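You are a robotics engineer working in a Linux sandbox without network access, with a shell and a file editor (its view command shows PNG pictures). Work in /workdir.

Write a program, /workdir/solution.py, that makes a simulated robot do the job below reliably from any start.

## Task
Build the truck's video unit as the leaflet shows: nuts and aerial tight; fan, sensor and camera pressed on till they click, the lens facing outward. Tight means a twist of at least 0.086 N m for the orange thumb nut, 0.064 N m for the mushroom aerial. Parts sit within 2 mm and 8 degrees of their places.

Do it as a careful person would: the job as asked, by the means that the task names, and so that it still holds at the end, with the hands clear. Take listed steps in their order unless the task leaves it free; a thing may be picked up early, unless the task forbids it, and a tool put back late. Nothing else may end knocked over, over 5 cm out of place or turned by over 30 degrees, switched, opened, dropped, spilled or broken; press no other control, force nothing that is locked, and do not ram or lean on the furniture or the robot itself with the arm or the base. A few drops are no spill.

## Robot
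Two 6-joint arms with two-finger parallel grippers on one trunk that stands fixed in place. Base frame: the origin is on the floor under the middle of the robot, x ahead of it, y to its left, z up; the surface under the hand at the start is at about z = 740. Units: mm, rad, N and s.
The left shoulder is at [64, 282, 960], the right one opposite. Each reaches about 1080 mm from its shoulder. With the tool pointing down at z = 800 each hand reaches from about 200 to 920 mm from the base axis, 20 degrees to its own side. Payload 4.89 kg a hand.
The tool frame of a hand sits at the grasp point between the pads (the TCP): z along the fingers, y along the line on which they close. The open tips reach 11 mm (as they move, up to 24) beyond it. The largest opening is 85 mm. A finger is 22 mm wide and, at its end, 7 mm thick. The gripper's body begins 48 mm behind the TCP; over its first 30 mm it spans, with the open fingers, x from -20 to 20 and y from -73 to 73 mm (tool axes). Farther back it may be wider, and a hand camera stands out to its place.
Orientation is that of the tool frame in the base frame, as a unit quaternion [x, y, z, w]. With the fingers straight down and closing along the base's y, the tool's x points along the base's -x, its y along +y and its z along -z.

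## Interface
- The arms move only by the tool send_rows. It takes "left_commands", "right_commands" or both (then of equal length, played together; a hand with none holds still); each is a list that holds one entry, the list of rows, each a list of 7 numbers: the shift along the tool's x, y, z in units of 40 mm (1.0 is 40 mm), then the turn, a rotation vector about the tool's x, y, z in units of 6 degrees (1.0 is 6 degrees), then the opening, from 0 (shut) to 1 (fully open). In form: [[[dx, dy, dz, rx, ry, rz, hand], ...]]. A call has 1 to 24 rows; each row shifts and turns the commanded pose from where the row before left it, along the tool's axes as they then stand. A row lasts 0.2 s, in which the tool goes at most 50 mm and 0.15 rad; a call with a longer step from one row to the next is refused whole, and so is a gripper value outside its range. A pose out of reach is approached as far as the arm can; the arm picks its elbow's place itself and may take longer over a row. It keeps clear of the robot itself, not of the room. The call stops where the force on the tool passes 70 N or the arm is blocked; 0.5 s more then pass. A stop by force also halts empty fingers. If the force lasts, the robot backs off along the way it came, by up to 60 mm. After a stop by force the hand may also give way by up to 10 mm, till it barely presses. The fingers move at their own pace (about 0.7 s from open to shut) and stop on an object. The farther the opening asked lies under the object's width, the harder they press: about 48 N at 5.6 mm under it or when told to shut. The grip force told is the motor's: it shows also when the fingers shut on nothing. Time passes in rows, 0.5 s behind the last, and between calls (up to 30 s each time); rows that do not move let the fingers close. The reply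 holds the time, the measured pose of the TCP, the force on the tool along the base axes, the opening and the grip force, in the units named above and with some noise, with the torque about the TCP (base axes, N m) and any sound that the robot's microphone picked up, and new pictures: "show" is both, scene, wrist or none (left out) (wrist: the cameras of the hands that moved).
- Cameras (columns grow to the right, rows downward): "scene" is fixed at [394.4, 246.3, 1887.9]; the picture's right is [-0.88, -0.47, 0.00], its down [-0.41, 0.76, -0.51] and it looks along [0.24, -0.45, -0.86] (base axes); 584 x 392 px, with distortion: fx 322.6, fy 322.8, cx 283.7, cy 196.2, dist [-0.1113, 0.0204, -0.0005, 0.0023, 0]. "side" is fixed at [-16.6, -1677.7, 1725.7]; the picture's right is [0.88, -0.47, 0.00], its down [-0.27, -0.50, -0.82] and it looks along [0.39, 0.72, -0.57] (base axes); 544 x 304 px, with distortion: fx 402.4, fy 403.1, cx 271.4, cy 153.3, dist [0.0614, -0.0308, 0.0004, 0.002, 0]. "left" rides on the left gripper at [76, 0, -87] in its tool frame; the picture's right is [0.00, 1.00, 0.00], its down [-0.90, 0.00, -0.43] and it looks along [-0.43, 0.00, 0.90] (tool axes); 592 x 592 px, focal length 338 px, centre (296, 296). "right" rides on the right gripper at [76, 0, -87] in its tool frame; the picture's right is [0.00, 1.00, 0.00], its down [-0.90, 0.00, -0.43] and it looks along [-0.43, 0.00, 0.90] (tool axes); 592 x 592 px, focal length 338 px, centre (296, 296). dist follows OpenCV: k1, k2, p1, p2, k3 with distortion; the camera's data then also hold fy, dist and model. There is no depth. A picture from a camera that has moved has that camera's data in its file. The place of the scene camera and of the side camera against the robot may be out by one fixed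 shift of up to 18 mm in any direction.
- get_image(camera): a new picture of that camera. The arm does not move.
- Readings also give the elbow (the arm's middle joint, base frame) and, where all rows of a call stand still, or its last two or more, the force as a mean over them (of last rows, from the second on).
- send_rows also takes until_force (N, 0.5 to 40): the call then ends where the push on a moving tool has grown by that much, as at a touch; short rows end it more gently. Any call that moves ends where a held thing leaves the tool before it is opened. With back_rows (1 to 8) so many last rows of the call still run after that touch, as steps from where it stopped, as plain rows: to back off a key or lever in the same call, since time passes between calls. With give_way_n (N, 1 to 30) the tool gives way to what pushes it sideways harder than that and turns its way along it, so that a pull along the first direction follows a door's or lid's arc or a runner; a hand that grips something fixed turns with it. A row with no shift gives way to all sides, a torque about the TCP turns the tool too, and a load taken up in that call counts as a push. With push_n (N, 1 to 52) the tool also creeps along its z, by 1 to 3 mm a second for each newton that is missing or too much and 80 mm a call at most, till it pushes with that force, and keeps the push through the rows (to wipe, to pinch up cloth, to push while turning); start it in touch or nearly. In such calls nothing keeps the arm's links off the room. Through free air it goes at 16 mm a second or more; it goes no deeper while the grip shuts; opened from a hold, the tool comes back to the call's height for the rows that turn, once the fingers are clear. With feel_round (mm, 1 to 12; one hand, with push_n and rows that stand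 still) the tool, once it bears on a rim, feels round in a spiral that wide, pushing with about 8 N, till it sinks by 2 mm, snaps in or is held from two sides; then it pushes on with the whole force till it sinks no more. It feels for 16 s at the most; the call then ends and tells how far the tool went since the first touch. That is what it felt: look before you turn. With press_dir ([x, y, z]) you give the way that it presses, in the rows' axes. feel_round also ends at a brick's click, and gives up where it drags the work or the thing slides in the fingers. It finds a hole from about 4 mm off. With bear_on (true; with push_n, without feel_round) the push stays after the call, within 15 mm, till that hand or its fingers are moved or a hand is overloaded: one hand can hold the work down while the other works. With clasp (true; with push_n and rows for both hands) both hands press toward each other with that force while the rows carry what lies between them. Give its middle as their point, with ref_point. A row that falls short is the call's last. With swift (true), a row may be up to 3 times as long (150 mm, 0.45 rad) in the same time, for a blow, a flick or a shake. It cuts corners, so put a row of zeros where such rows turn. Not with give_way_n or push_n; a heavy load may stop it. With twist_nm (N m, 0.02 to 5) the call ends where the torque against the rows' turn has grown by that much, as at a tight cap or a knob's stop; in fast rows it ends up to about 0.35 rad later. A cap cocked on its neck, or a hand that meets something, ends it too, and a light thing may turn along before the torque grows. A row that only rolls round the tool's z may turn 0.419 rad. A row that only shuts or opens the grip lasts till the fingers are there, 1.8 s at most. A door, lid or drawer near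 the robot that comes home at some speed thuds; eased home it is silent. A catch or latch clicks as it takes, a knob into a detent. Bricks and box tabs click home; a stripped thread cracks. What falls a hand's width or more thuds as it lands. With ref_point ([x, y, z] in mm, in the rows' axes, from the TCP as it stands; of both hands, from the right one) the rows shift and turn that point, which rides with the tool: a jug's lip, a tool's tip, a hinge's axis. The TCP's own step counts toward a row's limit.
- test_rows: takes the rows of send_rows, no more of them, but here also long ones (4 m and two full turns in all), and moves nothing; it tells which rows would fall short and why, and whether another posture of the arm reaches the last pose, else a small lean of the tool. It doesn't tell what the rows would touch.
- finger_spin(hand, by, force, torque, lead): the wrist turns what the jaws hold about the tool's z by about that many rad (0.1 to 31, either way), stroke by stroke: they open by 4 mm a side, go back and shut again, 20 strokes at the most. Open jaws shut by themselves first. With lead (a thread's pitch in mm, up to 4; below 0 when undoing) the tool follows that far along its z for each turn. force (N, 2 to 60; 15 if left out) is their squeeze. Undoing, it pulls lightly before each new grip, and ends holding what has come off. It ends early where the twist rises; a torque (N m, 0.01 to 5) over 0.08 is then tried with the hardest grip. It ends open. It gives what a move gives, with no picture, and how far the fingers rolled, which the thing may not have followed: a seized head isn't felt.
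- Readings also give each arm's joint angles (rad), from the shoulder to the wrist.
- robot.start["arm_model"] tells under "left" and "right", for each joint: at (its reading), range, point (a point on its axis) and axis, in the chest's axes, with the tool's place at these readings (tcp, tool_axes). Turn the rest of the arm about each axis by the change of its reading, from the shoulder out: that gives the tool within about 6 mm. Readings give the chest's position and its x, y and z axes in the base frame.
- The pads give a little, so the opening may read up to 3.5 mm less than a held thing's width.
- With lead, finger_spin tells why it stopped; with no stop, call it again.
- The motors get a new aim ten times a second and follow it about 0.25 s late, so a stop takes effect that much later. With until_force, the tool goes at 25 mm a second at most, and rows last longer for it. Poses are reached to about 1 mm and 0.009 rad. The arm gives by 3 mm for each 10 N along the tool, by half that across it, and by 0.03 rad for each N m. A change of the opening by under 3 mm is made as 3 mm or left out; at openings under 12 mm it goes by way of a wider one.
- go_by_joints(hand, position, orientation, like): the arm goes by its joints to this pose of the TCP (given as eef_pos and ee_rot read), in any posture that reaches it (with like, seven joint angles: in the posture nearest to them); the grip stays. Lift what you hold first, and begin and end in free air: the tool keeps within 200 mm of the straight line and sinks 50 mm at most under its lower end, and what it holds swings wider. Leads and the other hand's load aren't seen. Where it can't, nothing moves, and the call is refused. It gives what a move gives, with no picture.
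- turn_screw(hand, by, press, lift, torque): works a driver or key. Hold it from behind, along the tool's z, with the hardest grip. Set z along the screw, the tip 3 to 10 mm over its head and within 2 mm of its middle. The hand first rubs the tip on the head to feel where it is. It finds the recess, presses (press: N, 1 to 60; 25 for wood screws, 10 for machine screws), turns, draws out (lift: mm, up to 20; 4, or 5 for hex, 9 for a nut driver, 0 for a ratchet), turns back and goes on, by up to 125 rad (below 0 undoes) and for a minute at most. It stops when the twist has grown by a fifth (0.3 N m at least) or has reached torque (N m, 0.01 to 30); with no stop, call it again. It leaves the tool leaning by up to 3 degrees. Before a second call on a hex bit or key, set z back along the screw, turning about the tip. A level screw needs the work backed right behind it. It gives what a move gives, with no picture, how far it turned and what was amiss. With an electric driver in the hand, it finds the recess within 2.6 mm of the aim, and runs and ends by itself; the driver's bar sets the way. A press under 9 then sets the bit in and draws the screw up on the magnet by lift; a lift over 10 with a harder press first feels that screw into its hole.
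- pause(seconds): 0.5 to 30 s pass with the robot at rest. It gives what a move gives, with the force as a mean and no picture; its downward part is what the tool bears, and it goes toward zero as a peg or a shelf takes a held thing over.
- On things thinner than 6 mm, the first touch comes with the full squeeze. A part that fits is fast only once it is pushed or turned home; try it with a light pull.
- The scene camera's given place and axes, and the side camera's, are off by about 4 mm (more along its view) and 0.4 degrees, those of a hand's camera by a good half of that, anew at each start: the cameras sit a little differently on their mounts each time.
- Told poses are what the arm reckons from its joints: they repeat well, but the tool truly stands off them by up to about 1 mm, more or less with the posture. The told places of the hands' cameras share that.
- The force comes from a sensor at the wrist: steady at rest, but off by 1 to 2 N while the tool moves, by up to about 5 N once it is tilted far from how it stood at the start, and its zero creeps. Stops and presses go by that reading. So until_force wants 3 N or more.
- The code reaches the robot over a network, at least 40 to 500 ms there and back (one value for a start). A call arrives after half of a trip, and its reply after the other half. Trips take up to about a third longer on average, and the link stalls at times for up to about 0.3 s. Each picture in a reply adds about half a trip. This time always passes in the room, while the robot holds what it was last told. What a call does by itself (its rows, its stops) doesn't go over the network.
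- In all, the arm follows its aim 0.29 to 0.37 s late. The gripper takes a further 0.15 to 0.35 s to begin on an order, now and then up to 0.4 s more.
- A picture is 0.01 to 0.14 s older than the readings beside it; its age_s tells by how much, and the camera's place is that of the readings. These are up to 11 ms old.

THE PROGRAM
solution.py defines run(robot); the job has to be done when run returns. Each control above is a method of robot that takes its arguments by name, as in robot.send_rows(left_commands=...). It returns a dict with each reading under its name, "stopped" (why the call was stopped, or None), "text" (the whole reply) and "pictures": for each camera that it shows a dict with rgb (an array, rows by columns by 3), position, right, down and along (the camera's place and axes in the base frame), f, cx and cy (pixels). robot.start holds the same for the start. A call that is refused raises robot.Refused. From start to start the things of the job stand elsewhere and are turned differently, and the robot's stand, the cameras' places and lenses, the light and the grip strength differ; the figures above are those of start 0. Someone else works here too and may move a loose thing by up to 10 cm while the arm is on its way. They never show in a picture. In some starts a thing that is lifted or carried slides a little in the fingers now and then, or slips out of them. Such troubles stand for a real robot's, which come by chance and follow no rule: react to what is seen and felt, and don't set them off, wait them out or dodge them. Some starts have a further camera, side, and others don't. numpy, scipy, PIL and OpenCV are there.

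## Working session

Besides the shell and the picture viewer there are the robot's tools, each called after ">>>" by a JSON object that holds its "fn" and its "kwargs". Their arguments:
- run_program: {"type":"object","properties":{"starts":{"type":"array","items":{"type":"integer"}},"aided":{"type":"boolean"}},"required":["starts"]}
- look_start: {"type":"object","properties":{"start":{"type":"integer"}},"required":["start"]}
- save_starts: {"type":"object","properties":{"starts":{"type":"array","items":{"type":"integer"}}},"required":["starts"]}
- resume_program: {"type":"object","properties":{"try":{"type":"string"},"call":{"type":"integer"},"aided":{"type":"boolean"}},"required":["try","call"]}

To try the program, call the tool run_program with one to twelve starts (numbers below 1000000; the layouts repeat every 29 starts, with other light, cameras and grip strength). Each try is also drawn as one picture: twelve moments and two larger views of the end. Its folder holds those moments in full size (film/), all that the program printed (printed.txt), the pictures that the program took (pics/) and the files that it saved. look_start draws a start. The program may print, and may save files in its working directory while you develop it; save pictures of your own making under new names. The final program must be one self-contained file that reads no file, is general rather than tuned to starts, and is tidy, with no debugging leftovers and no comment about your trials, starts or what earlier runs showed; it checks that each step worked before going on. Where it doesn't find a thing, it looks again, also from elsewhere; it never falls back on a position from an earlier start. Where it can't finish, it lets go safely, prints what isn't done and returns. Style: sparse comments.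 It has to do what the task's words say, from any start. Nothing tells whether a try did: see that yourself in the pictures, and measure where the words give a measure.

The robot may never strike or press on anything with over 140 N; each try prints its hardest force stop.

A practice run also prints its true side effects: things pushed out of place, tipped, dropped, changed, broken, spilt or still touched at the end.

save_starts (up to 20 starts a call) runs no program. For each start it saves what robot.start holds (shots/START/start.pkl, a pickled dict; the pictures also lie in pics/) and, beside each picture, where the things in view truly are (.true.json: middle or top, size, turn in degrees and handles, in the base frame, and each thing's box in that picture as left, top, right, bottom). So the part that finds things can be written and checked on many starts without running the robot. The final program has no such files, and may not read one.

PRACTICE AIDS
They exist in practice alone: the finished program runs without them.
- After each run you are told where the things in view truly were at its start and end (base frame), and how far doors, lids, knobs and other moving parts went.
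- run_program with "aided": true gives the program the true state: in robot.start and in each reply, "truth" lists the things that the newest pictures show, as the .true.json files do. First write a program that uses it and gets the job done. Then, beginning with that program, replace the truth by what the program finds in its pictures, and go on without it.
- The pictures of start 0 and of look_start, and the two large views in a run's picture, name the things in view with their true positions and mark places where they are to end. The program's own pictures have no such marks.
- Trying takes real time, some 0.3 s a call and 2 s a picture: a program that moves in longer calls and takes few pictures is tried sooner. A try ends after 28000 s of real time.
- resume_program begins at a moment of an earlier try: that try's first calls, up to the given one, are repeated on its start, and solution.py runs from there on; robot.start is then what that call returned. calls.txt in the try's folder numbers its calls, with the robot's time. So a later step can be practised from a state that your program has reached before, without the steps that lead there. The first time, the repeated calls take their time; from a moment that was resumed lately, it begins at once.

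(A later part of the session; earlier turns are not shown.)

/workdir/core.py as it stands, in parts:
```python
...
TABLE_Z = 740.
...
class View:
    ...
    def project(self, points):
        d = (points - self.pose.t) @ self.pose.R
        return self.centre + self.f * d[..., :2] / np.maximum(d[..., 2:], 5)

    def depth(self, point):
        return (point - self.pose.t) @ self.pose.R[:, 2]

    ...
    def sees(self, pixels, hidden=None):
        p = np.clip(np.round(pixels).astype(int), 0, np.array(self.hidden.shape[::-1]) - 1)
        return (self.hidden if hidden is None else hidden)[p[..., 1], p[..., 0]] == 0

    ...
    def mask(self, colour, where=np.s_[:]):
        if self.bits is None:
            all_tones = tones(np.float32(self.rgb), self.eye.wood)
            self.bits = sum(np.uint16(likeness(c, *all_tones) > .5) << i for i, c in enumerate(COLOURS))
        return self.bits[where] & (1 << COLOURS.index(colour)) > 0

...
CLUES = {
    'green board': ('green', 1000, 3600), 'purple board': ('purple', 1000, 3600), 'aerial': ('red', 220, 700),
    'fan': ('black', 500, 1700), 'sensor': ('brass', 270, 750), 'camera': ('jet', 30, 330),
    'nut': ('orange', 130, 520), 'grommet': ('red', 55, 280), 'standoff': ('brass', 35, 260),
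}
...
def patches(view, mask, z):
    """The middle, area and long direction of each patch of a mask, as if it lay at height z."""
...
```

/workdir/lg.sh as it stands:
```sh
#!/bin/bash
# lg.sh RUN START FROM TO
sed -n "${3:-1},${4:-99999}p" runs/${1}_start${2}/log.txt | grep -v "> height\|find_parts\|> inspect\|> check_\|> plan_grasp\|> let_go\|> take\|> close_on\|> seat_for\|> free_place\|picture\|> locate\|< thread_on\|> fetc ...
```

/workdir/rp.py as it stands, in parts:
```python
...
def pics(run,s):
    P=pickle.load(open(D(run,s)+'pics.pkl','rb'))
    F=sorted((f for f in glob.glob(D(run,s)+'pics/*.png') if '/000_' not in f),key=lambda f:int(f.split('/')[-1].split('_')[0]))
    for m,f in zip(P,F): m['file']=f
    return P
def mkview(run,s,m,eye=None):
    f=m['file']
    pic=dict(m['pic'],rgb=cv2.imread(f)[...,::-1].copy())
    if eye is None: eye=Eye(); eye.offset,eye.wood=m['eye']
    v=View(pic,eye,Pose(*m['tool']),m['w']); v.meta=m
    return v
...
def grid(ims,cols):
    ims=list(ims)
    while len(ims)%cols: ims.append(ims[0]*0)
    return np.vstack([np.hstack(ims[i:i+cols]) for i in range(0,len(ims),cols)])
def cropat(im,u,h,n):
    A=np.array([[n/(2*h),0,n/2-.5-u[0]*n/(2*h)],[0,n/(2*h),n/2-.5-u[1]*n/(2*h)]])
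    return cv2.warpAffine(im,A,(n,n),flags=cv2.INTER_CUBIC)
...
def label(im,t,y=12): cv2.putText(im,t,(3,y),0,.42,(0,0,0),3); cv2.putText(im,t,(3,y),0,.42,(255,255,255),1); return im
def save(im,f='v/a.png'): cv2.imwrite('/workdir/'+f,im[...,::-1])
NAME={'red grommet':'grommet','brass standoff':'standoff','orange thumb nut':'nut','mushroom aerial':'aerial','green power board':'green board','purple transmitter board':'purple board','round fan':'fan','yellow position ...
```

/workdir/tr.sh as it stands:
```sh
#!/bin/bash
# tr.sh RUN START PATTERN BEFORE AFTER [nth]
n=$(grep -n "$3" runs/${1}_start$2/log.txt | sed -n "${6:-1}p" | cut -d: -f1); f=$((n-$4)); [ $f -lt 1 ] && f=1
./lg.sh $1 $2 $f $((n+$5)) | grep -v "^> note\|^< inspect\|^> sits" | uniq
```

>>> {"fn": "run_program", "kwargs": {"starts": [30,31,33,34,37,38,39,40,43,44,46,47], "aided": true}}

```text
start 30: the program ran to its end; ended at 1693 s after 848 calls; force stops 0; side effects: none; picture: runs/014_start30/film.png
truly, at the start (base frame, mm): red grommet middle [541.0, 207.0, 745.0], turned -96.0 degrees; brass standoff middle [537.0, -189.0, 747.0], turned 73.0 degrees; red grommet middle [586.0, 214.0, 751.0], turned -109.0 degrees; brass standoff middle [618.0, 181.0, 753.0], turned 5.0 degrees; red grommet middle [693.0, 256.0, 751.0], turned -127.0 degrees; brass standoff middle [622.0, -106.0, 753.0], turned -112.0 degrees; red grommet middle [739.0, 111.0, 751.0], turned 56.0 degrees; brass standoff middle [604.0, 112.0, 753.0], turned -168.0 degrees; green power board middle [534.0, 112.0, 750.0], turned -52.0 degrees; purple transmitter board middle [765.0, -116.0, 756.0], turned -131.0 degrees; orange thumb nut middle [616.0, -48.0, 754.0], turned -167.0 degrees; orange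 thumb nut middle [584.0, 3.0, 754.0], turned -49.0 degrees; round fan middle [770.0, 290.0, 751.0], turned -33.0 degrees; white camera middle [757.0, 223.0, 760.0], turned 178.0 degrees; yellow position sensor middle [531.0, -54.0, 747.0], turned -44.0 degrees; mushroom aerial middle [723.0, -34.0, 756.0], turned 101.0 degrees
truly, at the end (base frame, mm): brass standoff middle [652.0, 41.0, 770.0], turned -31.0 degrees; red grommet middle [652.0, 41.0, 756.0], turned -107.0 degrees; green power board middle [673.0, 60.0, 767.0], turned -93.0 degrees; purple transmitter board middle [673.0, 60.0, 787.0], turned -93.0 degrees; orange thumb nut middle [654.0, 81.0, 789.0], turned 129.0 degrees; orange thumb nut middle [692.0, 39.0, 789.0], turned -134.0 degrees; round fan middle [673.0, 60.0, 795.0], turned 69.0 degrees; white camera middle [676.0, 123.0, 765.0], turned -93.0 degrees; yellow position sensor middle [653.0, 3.0, 758.0], turned 171.0 degrees; mushroom aerial middle [687.0, -3.0, 789.0], turned 77.0 degrees; caddy middle [582.0, 417.0, 757.0], turned -90.0 degrees; folded club t-shirt middle [601.0, -328.0, 771.0], turned -89.0 degrees; folded club t-shirt middle [599.0, -336.0, 750.0], turned -91.0 degrees; stopwatch middle [721.0, 437.0, 748.0], turned -82.0 degrees; transponder middle [715.0, 360.0, 748.0], turned -102.0 degrees
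the fingers did not get the grommet; trying again
the fingers met something over the standoff; trying again
there is no way to take the standoff; trying again
no fan was found; trying again
no fan was found; trying again
no fan was found; trying again
placed 16 t 1693 cpu 133

start 31: the program ran to its end; ended at 1347 s after 632 calls; force stops 0; side effects: none; picture: runs/014_start31/film.png
truly, at the start (base frame, mm): red grommet middle [727.0, 301.0, 751.0], turned -152.0 degrees; brass standoff middle [709.0, 222.0, 753.0], turned 21.0 degrees; red grommet middle [767.0, 214.0, 751.0], turned 9.0 degrees; brass standoff middle [743.0, -117.0, 753.0], turned 83.0 degrees; red grommet middle [636.0, 295.0, 751.0], turned -115.0 degrees; brass standoff middle [556.0, 81.0, 753.0], turned -143.0 degrees; red grommet middle [608.0, 86.0, 751.0], turned 75.0 degrees; brass standoff middle [597.0, 4.0, 753.0], turned -114.0 degrees; green power board middle [757.0, -31.0, 752.0], turned -71.0 degrees; purple transmitter board middle [665.0, -80.0, 756.0], turned -90.0 degrees; orange thumb nut middle [532.0, -180.0, 748.0], turned -125.0 degrees; orange thumb nut middle [579.0, 42.0, 754.0], turned -44.0 degrees; round fan middle [773.0, 278.0, 751.0], turned 173.0 degrees; white camera middle [654.0, 179.0, 760.0], turned -152.0 degrees; yellow position sensor middle [797.0, 123.0, 747.0], turned 176.0 degrees; mushroom aerial middle [746.0, 152.0, 756.0], turned 80.0 degrees
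truly, at the end (base frame, mm): brass standoff middle [645.0, 33.0, 770.0], turned 62.0 degrees; red grommet middle [645.0, 33.0, 756.0], turned -16.0 degrees; green power board middle [664.0, 53.0, 767.0], turned -90.0 degrees; purple transmitter board middle [665.0, 53.0, 787.0], turned -90.0 degrees; orange thumb nut middle [645.0, 73.0, 789.0], turned 159.0 degrees; orange thumb nut middle [685.0, 33.0, 789.0], turned -151.0 degrees; round fan middle [665.0, 53.0, 795.0], turned 154.0 degrees; white camera middle [665.0, 116.0, 765.0], turned -90.0 degrees; yellow position sensor middle [648.0, -5.0, 758.0], turned -140.0 degrees; mushroom aerial middle [682.0, -9.0, 789.0], turned 79.0 degrees; caddy middle [582.0, 417.0, 757.0], turned -90.0 degrees; folded club t-shirt middle [601.0, -328.0, 771.0], turned -89.0 degrees; folded club t-shirt middle [599.0, -336.0, 750.0], turned -91.0 degrees; stopwatch middle [721.0, 437.0, 748.0], turned -82.0 degrees; transponder middle [715.0, 360.0, 748.0], turned -102.0 degrees
placed 16 t 1346 cpu 50

start 33: the program ran to its end; ended at 1515 s after 705 calls; force stops 0; side effects: none; picture: runs/014_start33/film.png
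truly, at the start (base frame, mm): red grommet middle [766.0, 288.0, 751.0], turned 167.0 degrees; brass standoff middle [799.0, -198.0, 747.0], turned -93.0 degrees; red grommet middle [613.0, -1.0, 751.0], turned 71.0 degrees; brass standoff middle [636.0, 170.0, 753.0], turned -142.0 degrees; red grommet middle [595.0, 101.0, 751.0], turned -38.0 degrees; brass standoff middle [796.0, 127.0, 747.0], turned 73.0 degrees; red grommet middle [556.0, 70.0, 751.0], turned 134.0 degrees; brass standoff middle [746.0, -185.0, 753.0], turned 159.0 degrees; green power board middle [696.0, 198.0, 752.0], turned 29.0 degrees; purple transmitter board middle [531.0, -77.0, 754.0], turned -57.0 degrees; orange thumb nut middle [687.0, -185.0, 754.0], turned 109.0 degrees; orange thumb nut middle [558.0, 190.0, 754.0], turned -1.0 degrees; round fan middle [721.0, 279.0, 751.0], turned 119.0 degrees; white camera middle [557.0, 111.0, 760.0], turned -64.0 degrees; yellow position sensor middle [715.0, -76.0, 753.0], turned -90.0 degrees; mushroom aerial middle [785.0, -1.0, 753.0], turned 14.0 degrees
truly, at the end (base frame, mm): red grommet middle [684.0, 74.0, 756.0], turned -179.0 degrees; brass standoff middle [684.0, 73.0, 770.0], turned -122.0 degrees; brass standoff middle [645.0, 74.0, 770.0], turned -97.0 degrees; red grommet middle [644.0, 73.0, 756.0], turned -16.0 degrees; green power board middle [665.0, 53.0, 767.0], turned -90.0 degrees; purple transmitter board middle [664.0, 53.0, 787.0], turned -90.0 degrees; orange thumb nut middle [685.0, 33.0, 789.0], turned -149.0 degrees; orange thumb nut middle [644.0, 73.0, 789.0], turned 45.0 degrees; round fan middle [664.0, 53.0, 795.0], turned 100.0 degrees; white camera middle [664.0, 116.0, 765.0], turned -90.0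 degrees; yellow position sensor middle [648.0, -5.0, 758.0], turned -48.0 degrees; mushroom aerial middle [682.0, -9.0, 789.0], turned -71.0 degrees; caddy middle [582.0, 417.0, 757.0], turned -90.0 degrees; folded club t-shirt middle [601.0, -328.0, 771.0], turned -89.0 degrees; folded club t-shirt middle [599.0, -336.0, 750.0], turned -91.0 degrees; stopwatch middle [721.0, 437.0, 748.0], turned -82.0 degrees
no standoff was found; trying again
placed 16 t 1515 cpu 94

start 34: the program ran to its end; ended at 1439 s after 649 calls; force stops 0; side effects: none; picture: runs/014_start34/film.png
truly, at the start (base frame, mm): red grommet middle [693.0, 123.0, 751.0], turned 42.0 degrees; brass standoff middle [719.0, -157.0, 753.0], turned -44.0 degrees; red grommet middle [851.0, 287.0, 751.0], turned -94.0 degrees; brass standoff middle [836.0, 162.0, 753.0], turned 162.0 degrees; red grommet middle [748.0, -127.0, 751.0], turned 100.0 degrees; brass standoff middle [888.0, 49.0, 745.0], turned -94.0 degrees; red grommet middle [664.0, 253.0, 751.0], turned -63.0 degrees; brass standoff middle [693.0, 15.0, 753.0], turned -46.0 degrees; green power board middle [765.0, 190.0, 752.0], turned -90.0 degrees; purple transmitter board middle [634.0, -119.0, 754.0], turned -158.0 degrees; orange thumb nut middle [836.0, -168.0, 754.0], turned -143.0 degrees; orange thumb nut middle [794.0, -119.0, 754.0], turned -22.0 degrees; round fan middle [874.0, 233.0, 751.0], turned -167.0 degrees; white camera middle [656.0, -4.0, 760.0], turned 67.0 degrees; yellow position sensor middle [859.0, -9.0, 753.0], turned -178.0 degrees; mushroom aerial middle [860.0, -51.0, 755.0], turned 47.0 degrees
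truly, at the end (base frame, mm): red grommet middle [747.0, 35.0, 756.0], turned 79.0 degrees; brass standoff middle [747.0, 35.0, 770.0], turned 134.0 degrees; red grommet middle [787.0, 35.0, 756.0], turned -42.0 degrees; green power board middle [767.0, 55.0, 767.0], turned -89.0 degrees; purple transmitter board middle [767.0, 55.0, 787.0], turned -90.0 degrees; orange thumb nut middle [787.0, 35.0, 789.0], turned -137.0 degrees; orange thumb nut middle [748.0, 75.0, 789.0], turned 132.0 degrees; round fan middle [767.0, 55.0, 795.0], turned 175.0 degrees; white camera middle [768.0, 118.0, 765.0], turned -91.0 degrees; yellow position sensor middle [750.0, -3.0, 758.0], turned -150.0 degrees; mushroom aerial middle [784.0, -7.0, 789.0], turned -38.0 degrees; caddy middle [682.0, 417.0, 757.0], turned -90.0 degrees; folded club t-shirt middle [701.0, -328.0, 771.0], turned -89.0 degrees; folded club t-shirt middle [699.0, -336.0, 750.0], turned -91.0 degrees
placed 16 t 1439 cpu 48

start 37: the program ran to its end; ended at 1313 s after 627 calls; force stops 0; side effects: none; picture: runs/014_start37/film.png
truly, at the start (base frame, mm): red grommet middle [577.0, -42.0, 751.0], turned -56.0 degrees; brass standoff middle [615.0, -164.0, 753.0], turned 41.0 degrees; red grommet middle [730.0, 294.0, 751.0], turned -51.0 degrees; brass standoff middle [761.0, -187.0, 753.0], turned 131.0 degrees; red grommet middle [534.0, 173.0, 745.0], turned -132.0 degrees; brass standoff middle [725.0, -97.0, 753.0], turned -95.0 degrees; red grommet middle [754.0, 183.0, 751.0], turned 78.0 degrees; brass standoff middle [767.0, 85.0, 753.0], turned 31.0 degrees; green power board middle [761.0, -35.0, 752.0], turned -29.0 degrees; purple transmitter board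 middle [635.0, -77.0, 756.0], turned -32.0 degrees; orange thumb nut middle [797.0, -146.0, 748.0], turned 95.0 degrees; orange thumb nut middle [681.0, 207.0, 754.0], turned 15.0 degrees; round fan middle [775.0, 288.0, 751.0], turned -17.0 degrees; white camera middle [603.0, 162.0, 760.0], turned -125.0 degrees; yellow position sensor middle [577.0, 69.0, 753.0], turned 110.0 degrees; mushroom aerial middle [688.0, -142.0, 755.0], turned 156.0 degrees
truly, at the end (base frame, mm): red grommet middle [645.0, 34.0, 756.0], turned -125.0 degrees; brass standoff middle [645.0, 34.0, 770.0], turned 42.0 degrees; red grommet middle [685.0, 35.0, 756.0], turned -9.0 degrees; red grommet middle [645.0, 74.0, 756.0], turned -125.0 degrees; brass standoff middle [685.0, 35.0, 770.0], turned -121.0 degrees; brass standoff middle [645.0, 74.0, 770.0], turned 17.0 degrees; green power board middle [665.0, 54.0, 767.0], turned -90.0 degrees; purple transmitter board middle [665.0, 54.0, 787.0], turned -90.0 degrees; orange thumb nut middle [685.0, 35.0, 789.0], turned -155.0 degrees; orange thumb nut middle [645.0, 74.0, 789.0], turned 36.0 degrees; round fan middle [665.0, 54.0, 795.0], turned -42.0 degrees; white camera middle [665.0, 117.0, 765.0], turned -89.0 degrees; yellow position sensor middle [648.0, -4.0, 758.0], turned 147.0 degrees; mushroom aerial middle [682.0, -7.0, 789.0], turned -72.0 degrees; caddy middle [582.0, 417.0, 757.0], turned -90.0 degrees; folded club t-shirt middle [601.0, -328.0, 771.0], turned -89.0 degrees
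placed 16 t 1313 cpu 48

start 38: the program ran to its end; ended at 1592 s after 652 calls; force stops 0; side effects: none; picture: runs/014_start38/film.png
truly, at the start (base frame, mm): red grommet middle [587.0, 174.0, 745.0], turned -98.0 degrees; brass standoff middle [809.0, 127.0, 753.0], turned -14.0 degrees; red grommet middle [717.0, 154.0, 751.0], turned -40.0 degrees; brass standoff middle [764.0, -191.0, 753.0], turned 135.0 degrees; red grommet middle [752.0, 182.0, 751.0], turned 144.0 degrees; brass standoff middle [611.0, -18.0, 753.0], turned -24.0 degrees; red grommet middle [844.0, 108.0, 745.0], turned 169.0 degrees; brass standoff middle [581.0, -163.0, 747.0], turned -62.0 degrees; green power board middle [599.0, 65.0, 752.0], turned 20.0 degrees; purple transmitter board middle [695.0, -136.0, 756.0], turned -23.0 degrees; orange thumb nut middle [676.0, 171.0, 754.0], turned 136.0 degrees; orange thumb nut middle [689.0, 224.0, 754.0], turned 83.0 degrees; round fan middle [582.0, 239.0, 745.0], turned 162.0 degrees; white camera middle [758.0, 282.0, 760.0], turned 6.0 degrees; yellow position sensor middle [581.0, -109.0, 747.0], turned 29.0 degrees; mushroom aerial middle [811.0, -12.0, 753.0], turned -1.0 degrees
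truly, at the end (base frame, mm): red grommet middle [692.0, 40.0, 756.0], turned -97.0 degrees; brass standoff middle [692.0, 40.0, 770.0], turned -142.0 degrees; green power board middle [712.0, 60.0, 767.0], turned -90.0 degrees; purple transmitter board middle [712.0, 60.0, 787.0], turned -90.0 degrees; orange thumb nut middle [692.0, 80.0, 789.0], turned 45.0 degrees; orange thumb nut middle [733.0, 40.0, 789.0], turned 74.0 degrees; round fan middle [712.0, 60.0, 795.0], turned -90.0 degrees; white camera middle [712.0, 123.0, 765.0], turned -89.0 degrees; yellow position sensor middle [696.0, 2.0, 758.0], turned -109.0 degrees; mushroom aerial middle [730.0, -2.0, 789.0], turned 78.0 degrees; caddy middle [632.0, 417.0, 757.0], turned -90.0 degrees; folded club t-shirt middle [651.0, -328.0, 771.0], turned -89.0 degrees; folded club t-shirt middle [649.0, -336.0, 750.0], turned -91.0 degrees
placed 16 t 1592 cpu 46

start 39: the program ran to its end; ended at 1351 s after 653 calls; force stops 0; side effects: none; picture: runs/014_start39/film.png
truly, at the start (base frame, mm): red grommet middle [701.0, 175.0, 751.0], turned -49.0 degrees; brass standoff middle [619.0, -159.0, 753.0], turned 1.0 degrees; red grommet middle [484.0, 62.0, 745.0], turned -166.0 degrees; brass standoff middle [536.0, -145.0, 753.0], turned 26.0 degrees; red grommet middle [510.0, -12.0, 751.0], turned -176.0 degrees; brass standoff middle [694.0, -192.0, 753.0], turned 138.0 degrees; red grommet middle [670.0, 134.0, 751.0], turned 130.0 degrees; brass standoff middle [493.0, -54.0, 745.0], turned -90.0 degrees; green power board middle [487.0, 220.0, 751.0], turned 15.0 degrees; purple transmitter board middle [681.0, -110.0, 756.0], turned 82.0 degrees; orange thumb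 nut middle [548.0, 77.0, 754.0], turned 114.0 degrees; orange thumb nut middle [695.0, 222.0, 754.0], turned 62.0 degrees; round fan middle [580.0, 236.0, 751.0], turned 107.0 degrees; white camera middle [572.0, 287.0, 760.0], turned 27.0 degrees; yellow position sensor middle [722.0, -20.0, 753.0], turned -70.0 degrees; mushroom aerial middle [680.0, 40.0, 755.0], turned 153.0 degrees
truly, at the end (base frame, mm): red grommet middle [596.0, 39.0, 756.0], turned 163.0 degrees; brass standoff middle [596.0, 39.0, 770.0], turned 102.0 degrees; green power board middle [617.0, 59.0, 767.0], turned -89.0 degrees; purple transmitter board middle [616.0, 59.0, 787.0], turned -90.0 degrees; orange thumb nut middle [637.0, 39.0, 789.0], turned -164.0 degrees; orange thumb nut middle [597.0, 79.0, 789.0], turned 41.0 degrees; round fan middle [616.0, 59.0, 795.0], turned -142.0 degrees; white camera middle [616.0, 122.0, 765.0], turned -89.0 degrees; yellow position sensor middle [600.0, 1.0, 758.0], turned -27.0 degrees; mushroom aerial middle [634.0, -3.0, 789.0], turned 74.0 degrees; caddy middle [532.0, 417.0, 757.0], turned -90.0 degrees; folded club t-shirt middle [551.0, -328.0, 771.0], turned -89.0 degrees; folded club t-shirt middle [549.0, -336.0, 750.0], turned -91.0 degrees; stopwatch middle [671.0, 437.0, 748.0], turned -82.0 degrees; transponder middle [665.0, 360.0, 748.0], turned -102.0 degrees; thermometer middle [749.0, 360.0, 749.0], turned -84.0 degrees
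the fingers did not get the grommet; trying again
placed 16 t 1351 cpu 54

start 40: the program ran to its end; ended at 1348 s after 664 calls; force stops 0; side effects: none; picture: runs/014_start40/film.png
truly, at the start (base frame, mm): red grommet middle [639.0, 121.0, 745.0], turned 112.0 degrees; brass standoff middle [824.0, 113.0, 753.0], turned 63.0 degrees; brass standoff middle [711.0, 85.0, 753.0], turned 1.0 degrees; red grommet middle [642.0, 200.0, 746.0], turned 91.0 degrees; brass standoff middle [631.0, -107.0, 747.0], turned -157.0 degrees; red grommet middle [843.0, 258.0, 751.0], turned -114.0 degrees; brass standoff middle [711.0, -11.0, 753.0], turned 125.0 degrees; green power board middle [782.0, 219.0, 752.0], turned -176.0 degrees; purple transmitter board middle [826.0, -81.0, 756.0], turned 116.0 degrees; orange thumb nut middle [634.0, -12.0, 748.0], turned -26.0 degrees; orange thumb nut middle [655.0, 159.0, 754.0], turned -143.0 degrees; round fan middle [839.0, 74.0, 751.0], turned 15.0 degrees; white camera middle [767.0, 300.0, 760.0], turned 31.0 degrees; yellow position sensor middle [899.0, -104.0, 747.0], turned -94.0 degrees; mushroom aerial middle [683.0, 37.0, 755.0], turned -45.0 degrees; caddy middle [682.0, 417.0, 757.0], turned -90.0 degrees
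truly, at the end (base frame, mm): red grommet middle [787.0, 35.0, 756.0], turned 120.0 degrees; brass standoff middle [747.0, 74.0, 770.0], turned 39.0 degrees; red grommet middle [747.0, 74.0, 756.0], turned -25.0 degrees; red grommet middle [787.0, 75.0, 756.0], turned -89.0 degrees; brass standoff middle [787.0, 75.0, 770.0], turned 29.0 degrees; green power board middle [767.0, 55.0, 767.0], turned -90.0 degrees; purple transmitter board middle [767.0, 54.0, 787.0], turned -89.0 degrees; orange thumb nut middle [747.0, 75.0, 789.0], turned 136.0 degrees; orange thumb nut middle [787.0, 35.0, 789.0], turned 92.0 degrees; round fan middle [767.0, 54.0, 795.0], turned 124.0 degrees; white camera middle [767.0, 118.0, 765.0], turned -90.0 degrees; yellow position sensor middle [750.0, -3.0, 758.0], turned -61.0 degrees; mushroom aerial middle [784.0, -7.0, 789.0], turned -111.0 degrees; caddy middle [682.0, 417.0, 757.0], turned -90.0 degrees; folded club t-shirt middle [701.0, -328.0, 771.0], turned -89.0 degrees; folded club t-shirt middle [699.0, -336.0, 750.0], turned -91.0 degrees
the part slipped out of the fingers; trying again
placed 16 t 1348 cpu 40

start 43: the program ran to its end; ended at 1251 s after 646 calls; force stops 0; side effects: none; picture: runs/014_start43/film.png
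truly, at the start (base frame, mm): red grommet middle [818.0, 229.0, 751.0], turned -176.0 degrees; brass standoff middle [638.0, -4.0, 747.0], turned -109.0 degrees; red grommet middle [701.0, -9.0, 751.0], turned -132.0 degrees; brass standoff middle [643.0, -92.0, 747.0], turned 169.0 degrees; red grommet middle [660.0, 134.0, 751.0], turned -123.0 degrees; brass standoff middle [811.0, -171.0, 753.0], turned 4.0 degrees; red grommet middle [854.0, -27.0, 751.0], turned -171.0 degrees; brass standoff middle [898.0, -50.0, 747.0], turned -72.0 degrees; green power board middle [753.0, 285.0, 752.0], turned -178.0 degrees; purple transmitter board middle [879.0, -99.0, 756.0], turned 0.0 degrees; orange thumb nut middle [889.0, -187.0, 748.0], turned -14.0 degrees; orange thumb nut middle [655.0, 65.0, 754.0], turned 9.0 degrees; round fan middle [841.0, 58.0, 751.0], turned 110.0 degrees; white camera middle [702.0, 104.0, 760.0], turned 119.0 degrees; yellow position sensor middle [786.0, -102.0, 753.0], turned 30.0 degrees; mushroom aerial middle [893.0, 36.0, 753.0], turned 70.0 degrees
truly, at the end (base frame, mm): red grommet middle [784.0, 35.0, 756.0], turned -154.0 degrees; brass standoff middle [744.0, 35.0, 770.0], turned 174.0 degrees; green power board middle [764.0, 55.0, 767.0], turned -89.0 degrees; purple transmitter board middle [764.0, 56.0, 787.0], turned -90.0 degrees; orange thumb nut middle [744.0, 75.0, 789.0], turned 152.0 degrees; orange thumb nut middle [784.0, 35.0, 789.0], turned -129.0 degrees; round fan middle [764.0, 56.0, 795.0], turned 87.0 degrees; white camera middle [764.0, 118.0, 765.0], turned -89.0 degrees; yellow position sensor middle [747.0, -3.0, 758.0], turned 56.0 degrees; mushroom aerial middle [781.0, -7.0, 789.0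], turned -71.0 degrees; caddy middle [682.0, 417.0, 757.0], turned -90.0 degrees; folded club t-shirt middle [701.0, -328.0, 771.0], turned -89.0 degrees; folded club t-shirt middle [699.0, -336.0, 750.0], turned -91.0 degrees
placed 16 t 1251 cpu 56

start 44: the program ran to its end; ended at 1719 s after 1024 calls; force stops 0; side effects: none; picture: runs/014_start44/film.png
truly, at the start (base frame, mm): red grommet middle [770.0, 288.0, 751.0], turned 117.0 degrees; brass standoff middle [598.0, 156.0, 753.0], turned -16.0 degrees; red grommet middle [773.0, 121.0, 751.0], turned 71.0 degrees; brass standoff middle [583.0, 114.0, 753.0], turned 38.0 degrees; red grommet middle [620.0, -107.0, 751.0], turned 68.0 degrees; brass standoff middle [597.0, 48.0, 753.0], turned 114.0 degrees; red grommet middle [728.0, -75.0, 751.0], turned -8.0 degrees; brass standoff middle [604.0, -10.0, 753.0], turned -41.0 degrees; green power board middle [656.0, 245.0, 752.0], turned 171.0 degrees; purple transmitter board middle [531.0, -31.0, 753.0], turned 172.0 degrees; orange thumb nut middle [562.0, 48.0, 754.0], turned 165.0 degrees; orange thumb nut middle [734.0, 284.0, 754.0], turned -41.0 degrees; round fan middle [543.0, 178.0, 749.0], turned 121.0 degrees; white camera middle [787.0, 249.0, 758.0], turned -57.0 degrees; yellow position sensor middle [788.0, -112.0, 750.0], turned 176.0 degrees; mushroom aerial middle [749.0, 5.0, 755.0], turned -91.0 degrees
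truly, at the end (base frame, mm): green power board middle [664.0, 56.0, 767.0], turned -90.0 degrees; purple transmitter board middle [664.0, 56.0, 787.0], turned -90.0 degrees; orange thumb nut middle [644.0, 76.0, 789.0], turned 95.0 degrees; orange thumb nut middle [684.0, 36.0, 789.0], turned 73.0 degrees; round fan middle [664.0, 56.0, 795.0], turned 76.0 degrees; white camera middle [861.0, 264.0, 754.0], turned -57.0 degrees; yellow position sensor middle [789.0, -112.0, 750.0], turned 174.0 degrees; mushroom aerial middle [748.0, 6.0, 755.0], turned -90.0 degrees; caddy middle [582.0, 417.0, 757.0], turned -90.0 degrees; folded club t-shirt middle [601.0, -328.0, 771.0], turned -89.0 degrees; folded club t-shirt middle [599.0, -336.0, 750.0], turned -91.0 degrees; stopwatch middle [721.0, 437.0, 748.0], turned -82.0 degrees; transponder middle [715.0, 360.0, 748.0], turned -102.0 degrees
no camera was found; trying again
no camera was found; trying again
no camera was found; trying again
no camera was found; trying again
no camera was found; trying again
no camera was found; trying again
no camera was found
Not done: camera, sensor, aerial
placed 13 t 1719 cpu 191

start 46: the program ran to its end; ended at 1346 s after 630 calls; force stops 0; side effects: none; picture: runs/014_start46/film.png
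truly, at the start (base frame, mm): red grommet middle [432.0, 178.0, 745.0], turned 110.0 degrees; brass standoff middle [577.0, -136.0, 753.0], turned -18.0 degrees; red grommet middle [437.0, 60.0, 745.0], turned 68.0 degrees; brass standoff middle [610.0, -68.0, 753.0], turned 121.0 degrees; red grommet middle [623.0, -14.0, 751.0], turned 92.0 degrees; brass standoff middle [646.0, -67.0, 753.0], turned -105.0 degrees; red grommet middle [459.0, 263.0, 751.0], turned 138.0 degrees; brass standoff middle [664.0, 10.0, 753.0], turned 177.0 degrees; green power board middle [544.0, 193.0, 752.0], turned -90.0 degrees; purple transmitter board middle [565.0, -80.0, 756.0], turned -90.0 degrees; orange thumb nut middle [580.0, -185.0, 754.0], turned 38.0 degrees; orange thumb nut middle [509.0, 90.0, 754.0], turned 112.0 degrees; round fan middle [670.0, 175.0, 751.0], turned 149.0 degrees; white camera middle [543.0, 251.0, 760.0], turned 130.0 degrees; yellow position sensor middle [629.0, -119.0, 753.0], turned 41.0 degrees; mushroom aerial middle [501.0, 32.0, 756.0], turned -119.0 degrees
truly, at the end (base frame, mm): green power board middle [564.0, 56.0, 767.0], turned -90.0 degrees; purple transmitter board middle [564.0, 56.0, 787.0], turned -90.0 degrees; orange thumb nut middle [584.0, 36.0, 789.0], turned -143.0 degrees; orange thumb nut middle [544.0, 76.0, 789.0], turned 64.0 degrees; round fan middle [564.0, 56.0, 795.0], turned 128.0 degrees; white camera middle [564.0, 119.0, 765.0], turned -90.0 degrees; yellow position sensor middle [547.0, -2.0, 758.0], turned 80.0 degrees; mushroom aerial middle [581.0, -6.0, 789.0], turned -72.0 degrees; folded club t-shirt middle [501.0, -328.0, 771.0], turned -89.0 degrees; caddy middle [482.0, 417.0, 757.0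], turned -90.0 degrees; folded club t-shirt middle [499.0, -336.0, 750.0], turned -91.0 degrees; thermometer middle [699.0, 360.0, 749.0], turned -84.0 degrees; tachometer middle [710.0, 435.0, 749.0], turned -95.0 degrees
placed 16 t 1346 cpu 44

start 47: the program ran to its end; ended at 1406 s after 719 calls; force stops 0; side effects: none; picture: runs/014_start47/film.png
truly, at the start (base frame, mm): red grommet middle [627.0, 289.0, 751.0], turned -4.0 degrees; brass standoff middle [617.0, -42.0, 753.0], turned 142.0 degrees; red grommet middle [551.0, 152.0, 751.0], turned -170.0 degrees; brass standoff middle [639.0, -191.0, 753.0], turned 13.0 degrees; red grommet middle [621.0, 216.0, 751.0], turned 127.0 degrees; brass standoff middle [444.0, -44.0, 747.0], turned -47.0 degrees; red grommet middle [695.0, 127.0, 745.0], turned 123.0 degrees; brass standoff middle [440.0, -180.0, 747.0], turned 130.0 degrees; green power board middle [555.0, 248.0, 752.0], turned 164.0 degrees; purple transmitter board middle [473.0, 18.0, 756.0], turned -65.0 degrees; orange thumb nut middle [670.0, -44.0, 754.0], turned -89.0 degrees; orange thumb nut middle [667.0, -11.0, 754.0], turned -174.0 degrees; round fan middle [447.0, 87.0, 750.0], turned -161.0 degrees; white camera middle [688.0, 180.0, 758.0], turned -41.0 degrees; yellow position sensor middle [620.0, -100.0, 753.0], turned -81.0 degrees; mushroom aerial middle [455.0, -106.0, 752.0], turned 163.0 degrees
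truly, at the end (base frame, mm): green power board middle [564.0, 53.0, 767.0], turned -90.0 degrees; purple transmitter board middle [564.0, 54.0, 787.0], turned -90.0 degrees; orange thumb nut middle [585.0, 33.0, 789.0], turned -162.0 degrees; orange thumb nut middle [544.0, 73.0, 789.0], turned 106.0 degrees; round fan middle [564.0, 54.0, 795.0], turned 173.0 degrees; white camera middle [564.0, 116.0, 765.0], turned -90.0 degrees; yellow position sensor middle [548.0, -5.0, 758.0], turned -39.0 degrees; mushroom aerial middle [582.0, -9.0, 789.0], turned -169.0 degrees; caddy middle [482.0, 417.0, 757.0], turned -90.0 degrees; folded club t-shirt middle [501.0, -328.0, 771.0], turned -89.0 degrees; folded club t-shirt middle [499.0, -336.0, 750.0], turned -91.0 degrees; stopwatch middle [621.0, 437.0, 748.0], turned -82.0 degrees; transponder middle [615.0, 360.0, 748.0], turned -102.0 degrees; thermometer middle [699.0, 360.0, 749.0], turned -84.0 degrees; tachometer middle [710.0, 435.0, 749.0], turned -95.0 degrees
the fingers did not get the standoff; trying again
the part slipped out of the fingers; trying again
placed 16 t 1406 cpu 48
```

```bash
cd /workdir; python summ.py 014 | cut -c1-900
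```

```text
014_start30 0:^37.7 push -0.7 | 1:!the fingers did not get the grommet! SEARCH ^37.7 push -0.8 | 2:^-0.2 | 3:^1.4 | 4:^9.9 | 5:^11.5 | 6:^11.7 | 7:^11.6 | 8:!the fingers met something over the standoff! SEARCH !there is no way to take the standoff! SEARCH ^11.5 | 9:^25.9 | 10:sl ^31.6 r17 r16 r2 r0 | 11:sl ^31.6 r17 r16 r2 r0 | 12:SEARCH SEARCH SEARCH SEARCH !no fan was found! SEARCH SEARCH SEARCH SEARCH !no fan was found! SEARCH SEARCH SEARCH SEARCH !no fan was found! SEARCH SEARCH SEARCH ^40.2 press [snap 30] | 13:^1.2 press [snap 30] | 14:^3.3 press [snap 30] | 15:sl ^14.2 push 14.1 FEEL 9.2 r15 r0
014_start31 0:^0.1 | 1:^38.2 push -0.3 | 2:^31.8 push -0.7 | 3:^1.2 | 4:^10.0 | 5:^11.3 | 6:^11.7 | 7:^11.8 | 8:^11.7 | 9:^26.0 | 10:sl ^31.4 r17 r16 r2 r0 | 11:sl ^32.1 r17 r16 r2 r0 | 12:^39.8 press [snap 30] | 13:^1.2 press [snap 30] | 14:^1.7 press [snap 30] | 15:sl ^9.1 r15 r0
014_start33 0:^38.0 push -0.3 | 1:^27.0 push -0.6 | 2:^3.1 | 3:^-0.2 | 4:^10.4 | 5:^20.4 | 6:^11.6 | 7:SEARCH SEARCH SEARCH SEARCH !no standoff was found! SEARCH ^11.7 | 8:^11.7 | 9:^26.2 | 10:sl ^31.2 r17 r16 r2 r0 | 11:aside sl ^30.1 r17 r16 r2 r0 | 12:^40.1 press [snap 52] | 13:^1.1 press [snap 30] | 14:^1.6 press [snap 30] | 15:sl ^5.4 r15 r0
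014_start34 0:^-0.1 | 1:^-0.3 | 2:^0.8 | 3:^1.1 | 4:^10.3 | 5:^11.7 | 6:^11.6 | 7:^11.6 | 8:sl ^15.5 | 9:^25.7 | 10:sl ^32.1 r17 r16 r2 r0 | 11:sl ^31.3 r17 r16 r2 r0 | 12:^39.9 press [snap 30] | 13:^1.3 press [snap 52] | 14:^1.5 press [snap 30] | 15:sl ^7.7 r15 r0
014_start37 0:^-0.2 | 1:^-0.3 | 2:^1.1 | 3:^0.6 | 4:^10.6 | 5:^11.5 | 6:^11.7 | 7:^11.8 | 8:^11.3 | 9:^26.4 | 10:aside sl ^33.5 r17 r16 r2 r0 | 11:sl ^31.9 r17 r16 r2 r0 | 12:^40.7 press [snap 30] | 13:^1.0 [snap 15] | 14:^1.5 [snap 15] | 15:sl ^8.2 r15 r0
014_start38 0:^-0.6 | 1:^38.1 push -0.0 | 2:^0.8 | 3:^0.8 | 4:^10.2 | 5:^11.5 | 6:^11.6 | 7:^11.6 | 8:SEARCH SEARCH ^11.7 | 9:^26.0 | 10:sl ^30.3 r17 r16 r2 r0 | 11:aside sl ^30.8 r17 r16 r2 r0 | 12:^39.9 press [snap 52] | 13:^1.0 press [snap 30] | 14:^1.7 [snap 15] | 15:sl ^12.0 push 11.9 FEEL 6.7 r15 r0
014_start39 0:^-0.1 | 1:^-0.4 | 2:^-0.2 | 3:!the fingers did not get the grommet! SEARCH ^-0.2 | 4:^10.6 | 5:^11.4 | 6:^11.6 | 7:^11.7 | 8:sl ^13.9 | 9:^25.9 | 10:aside sl ^30.9 r17 r16 r2 r0 | 11:sl ^33.6 push 33.5 r17 r16 r2 r0 | 12:^39.9 press [snap 30] | 13:^1.2 press [snap 30] | 14:^1.2 [snap 15] | 15:sl ^10.4 push 10.3 r15 r0
014_start40 0:^-0.2 | 1:^-0.1 | 2:^1.1 | 3:sl ^10.5 | 4:^10.0 | 5:^11.6 | 6:^11.8 | 7:^11.4 | 8:^11.5 | 9:^26.4 | 10:sl ^32.2 r17 r16 r2 r0 | 11:sl ^32.8 r17 r16 r2 r0 | 12:^!the part slipped out of the fingers! SEARCH ^40.1 press [snap 52] | 13:^1.1 press [snap 30] | 14:^1.7 press [snap 30] | 15:sl ^9.1 r15 r0
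014_start43 0:^-0.1 | 1:^0.9 | 2:^-0.2 | 3:^2.1 | 4:^10.3 | 5:^11.1 | 6:^11.9 | 7:^11.3 | 8:aside ^11.5 | 9:^26.5 | 10:sl ^31.4 r17 r16 r2 r0 | 11:sl ^31.5 r17 r16 r2 r0 | 12:^40.1 press [snap 30] | 13:^1.1 press [snap 30] | 14:^1.3 [snap 15] | 15:sl ^7.5 r17 r0
014_start44 0:^-0.2 | 1:^-0.3 | 2:^0.8 | 3:^1.0 | 4:^9.8 | 5:^11.7 | 6:^11.7 | 7:^11.5 | 8:^11.6 | 9:^25.5 | 10:sl ^31.3 r17 r16 r2 r0 | 11:sl ^30.6 r17 r16 r2 r0 | 12:^40.1 press [snap 30] | 13:SEARCH SEARCH SEARCH SEARCH !no camera was found! SEARCH SEARCH SEARCH SEARCH SEARCH SEARCH !no camera was found! SEARCH SEARCH SEARCH SEARCH SEARCH !no camera was found! SEARCH SEARCH SEARCH SEARCH SEARCH SEARCH !no camera was found! SEARCH SEARCH SEARCH SEARCH !no camera was found! SEARCH SEARCH SEARCH SEARCH SEARCH !no camera was found! SEARCH SEARCH SEARCH SEARCH SEARCH SEARCH !no camera was found!
014_start46 0:^1.3 | 1:^36.6 push -1.5 | 2:^1.3 | 3:^2.1 | 4:^9.9 | 5:^11.8 | 6:^12.0 | 7:^11.9 | 8:^11.6 | 9:^25.9 | 10:sl ^32.1 r17 r16 r2 r0 | 11:sl ^32.1 r17 r16 r2 r0 | 12:^39.8 press [snap 30] | 13:^1.2 press [snap 30] | 14:^1.3 [snap 15] | 15:aside sl ^8.3 r15 r0
014_start47 0:^38.6 push -0.1 | 1:^0.1 | 2:^1.6 | 3:^-0.2 | 4:^10.0 | 5:!the fingers did not get the standoff! SEARCH ^11.9 | 6:aside ^11.6 | 7:^11.7 | 8:aside ^11.7 | 9:^25.6 | 10:sl ^!the part slipped out of the fingers! SEARCH aside sl ^32.1 r17 r16 r2 r0 | 11:sl ^32.8 r17 r16 r1 r0 | 12:^40.1 press [snap 30] | 13:^0.9 press [snap 30] | 14:^1.5 press [snap 30] | 15:sl ^7.3 r15 r0
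```

```bash
cd /workdir && ./tr.sh 014 30 "met something over the standoff" 12 52 | cut -c1-250
```

```text
< note [<standoff 537.8 -187.5 746.3 ax[-0. -0. 1.] s0.34 low739.3>]
< locate <standoff 537.8 -187.5 746.3 ax[-0. -0. 1.] s0.34 low739.3> truth [537.0, -189.0, 747.0] tilt 0 yaw 73.0
< plan_grasp G(P(537.8 -187.5 766.1|z[ 0. 0. -1.] h102) w10 cost3.3 risk0.0)
#307 t442.9 left=1 -> [537.4, -220.8, 868.9] F[-0.7, 0.8, 0.1] w85.3 
#308 t445.8 left=10 -> [537.0, -188.0, 848.5] F[-0.8, 0.5, 0.7] w16.4 
#309 t447.1 left=2 -> [537.0, -188.4, 782.3] F[-1.7, 0.8, 0.9] w16.4 
#310 t448.1 left=1 -> [537.7, -187.5, 782.7] F[-0.9, 0.3, 0.3] w16.4 
#311 t450.3 left=6 until_force=4 -> [537.4, -187.5, 769.3] F[-0.9, 0.7, 1.4] w16.4 stopped in row 6: TOUCH
!!! TROUBLE the fingers met something over the standoff
> recover []
#312 t451.9 left=4 -> [537.6, -187.8, 830.1] F[-1.2, 1.1, 0.3] w16.4 
CHECKPOINT call 312 step 8 t452 cpu 32
> install [8]
> search [standoff]
#313 t454.8 left=10 -> [527.6, -232.7, 892.7] F[-1.0, 0.7, -0.3] w84.8 
#316 t457.9 left=3 -> [607.8, -142.8, 889.9] F[-0.9, 1.1, 0.5] w84.8 
< note [<purple board 765.9 -113.3 751.3 ax[0. 0. 1.] s0.35 low745.3>, <sensor 530.7 -51.9 746.3 ax[0. 0. 1.] s0.44 low739.3>, <nut 614.6 -46.3 753.3 ax[-0.2 0.98 0. ] s0.43 low745.3>, <nut 584.7 7.6 749.2 ax[-0.77 -0.63 -0.03] s0
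#319 t461.9 left=5 -> [779.0, -42.4, 845.8] F[-1.2, 0.6, 1.0] w84.8 
#322 t464.8 left=2 -> [706.0, -27.9, 845.6] F[-0.8, 1.2, 0.5] w84.8 
> fallen_on_mount [[View, View], standoff]
< fallen_on_mount [<standoff 719.7 -3.9 756.0 ax[0.97 0.24 0.04] s0.34 low750.7>]
< note [<purple board 765.9 -114.5 751.3 ax[ 0. -0. 1.] s0.31 low745.3>, <aerial 726.2 -31.9 755.2 ax[ 0.22 -0.97 0.06] s0.53 low745.3>, <nut 614.9 -47.8 753.3 ax[-0.2 0.98 -0. ] s0.59 low745.3>, <standoff 719.7 -3.9 756.0 ax[0.97
< locate <standoff 719.7 -3.9 756.0 ax[0.97 0.24 0.04] s0.34 low750.7> truth [685.0, 35.0, 770.0] tilt 0 yaw 101.0
!!! TROUBLE there is no way to take the standoff
> recover []
#325 t468.1 left=1 -> [706.0, -28.0, 845.7] F[-0.9, 1.2, 1.1] w84.8 
CHECKPOINT call 325 step 8 t468 cpu 33
> install [8]
> search [standoff]
#326 t470.0 left=5 -> [696.5, -72.5, 890.2] F[-1.7, 1.2, 0.2] w84.8 
#329 t473.0 left=3 -> [776.6, 17.2, 891.0] F[-0.6, 1.3, 0.7] w84.8 
< note [<purple board 765.9 -114.4 751.3 ax[ 0. -0. 1.] s0.32 low745.3>, <aerial 726.3 -31.7 755.1 ax[ 0.23 -0.97 0.06] s0.54 low745.3>, <nut 614.6 -46.9 751.2 ax[-0.19 0.94 0.27] s0.59 low741.5>, <nut 583.8 4.1 753.3 ax[-0.77 -0.
#332 t477.2 left=1 -> [776.3, 17.0, 896.4] F[-0.6, 0.6, 0.5] w84.8 
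#333 t479.9 left=9 -> [561.8, -251.6, 850.0] F[-0.3, 0.5, 0.2] w84.8 
#336 t482.8 left=2 -> [510.2, -197.1, 847.8] F[-1.0, 0.2, 0.5] w84.8 
< note [<standoff 537.6 -187.7 746.3 ax[0. 0. 1.] s0.33 low739.3>]
< locate <standoff 537.6 -187.7 746.3 ax[0. 0. 1.] s0.33 low739.3> truth [537.0, -189.0, 747.0] tilt 0 yaw 73.0
```

```bash
cd /workdir && cat > n1.py <<'E'
from rp import *
import sys
run,s,name,lo,hi=sys.argv[1],int(sys.argv[2]),sys.argv[3],int(sys.argv[4]),int(sys.argv[5])
kind=NAME[name]; ims=[]
for m in pics(run,s):
    if lo<=m['n']<=hi and m.get('truth'):
        M=m['mount'][1]
        for t in m['truth']:
            c=np.array(t['centre'])
            if t['name']==name and np.hypot(*(c-M)[:2])>35:
                v=mkview(run,s,m); u=v.project(c)
                if not v.sees(u): continue
                z=TABLE_Z+3+(18 if kind=='camera' else 8)
                pa=[(round(a),np.round(sp-c)[:2]) for sp,a,y in patches(v,v.mask(CLUES[kind][0])&(v.hidden==0),z) if np.hypot(*(sp-c)[:2])<30 and a>20]
                print(m['n'],m['ctx'][-1],c,np.round(c-M),t['tilt'],pa)
                im=cropat(v.rgb,u,40*338/v.depth(c),160); mk=cropat(np.uint8(v.mask(CLUES[kind][0]))*255,u,40*338/v.depth(c),160)
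                ims.append(np.vstack([label(im,str(m['n'])),np.dstack([mk]*3)]))
save(grid(ims[:24],8))
E
grep -n "CHECKPOINT.*step 1[23]" runs/014_start30/log.txt; python n1.py 014 30 'round fan' 0 720 | head -40
```

```text
941:CHECKPOINT call 509 step 12 t1071 cpu 44
1010:CHECKPOINT call 560 step 12 t1145 cpu 64
1077:CHECKPOINT call 609 step 12 t1225 cpu 92
1144:CHECKPOINT call 658 step 12 t1302 cpu 112
1250:CHECKPOINT call 724 step 13 t1398 cpu 128Traceback (most recent call last):
  File "/workdir/n1.py", line 7, in <module>
    M=m['mount'][1]
      ~~~~~~~~~~^^^
TypeError: 'NoneType' object is not subscriptable
```

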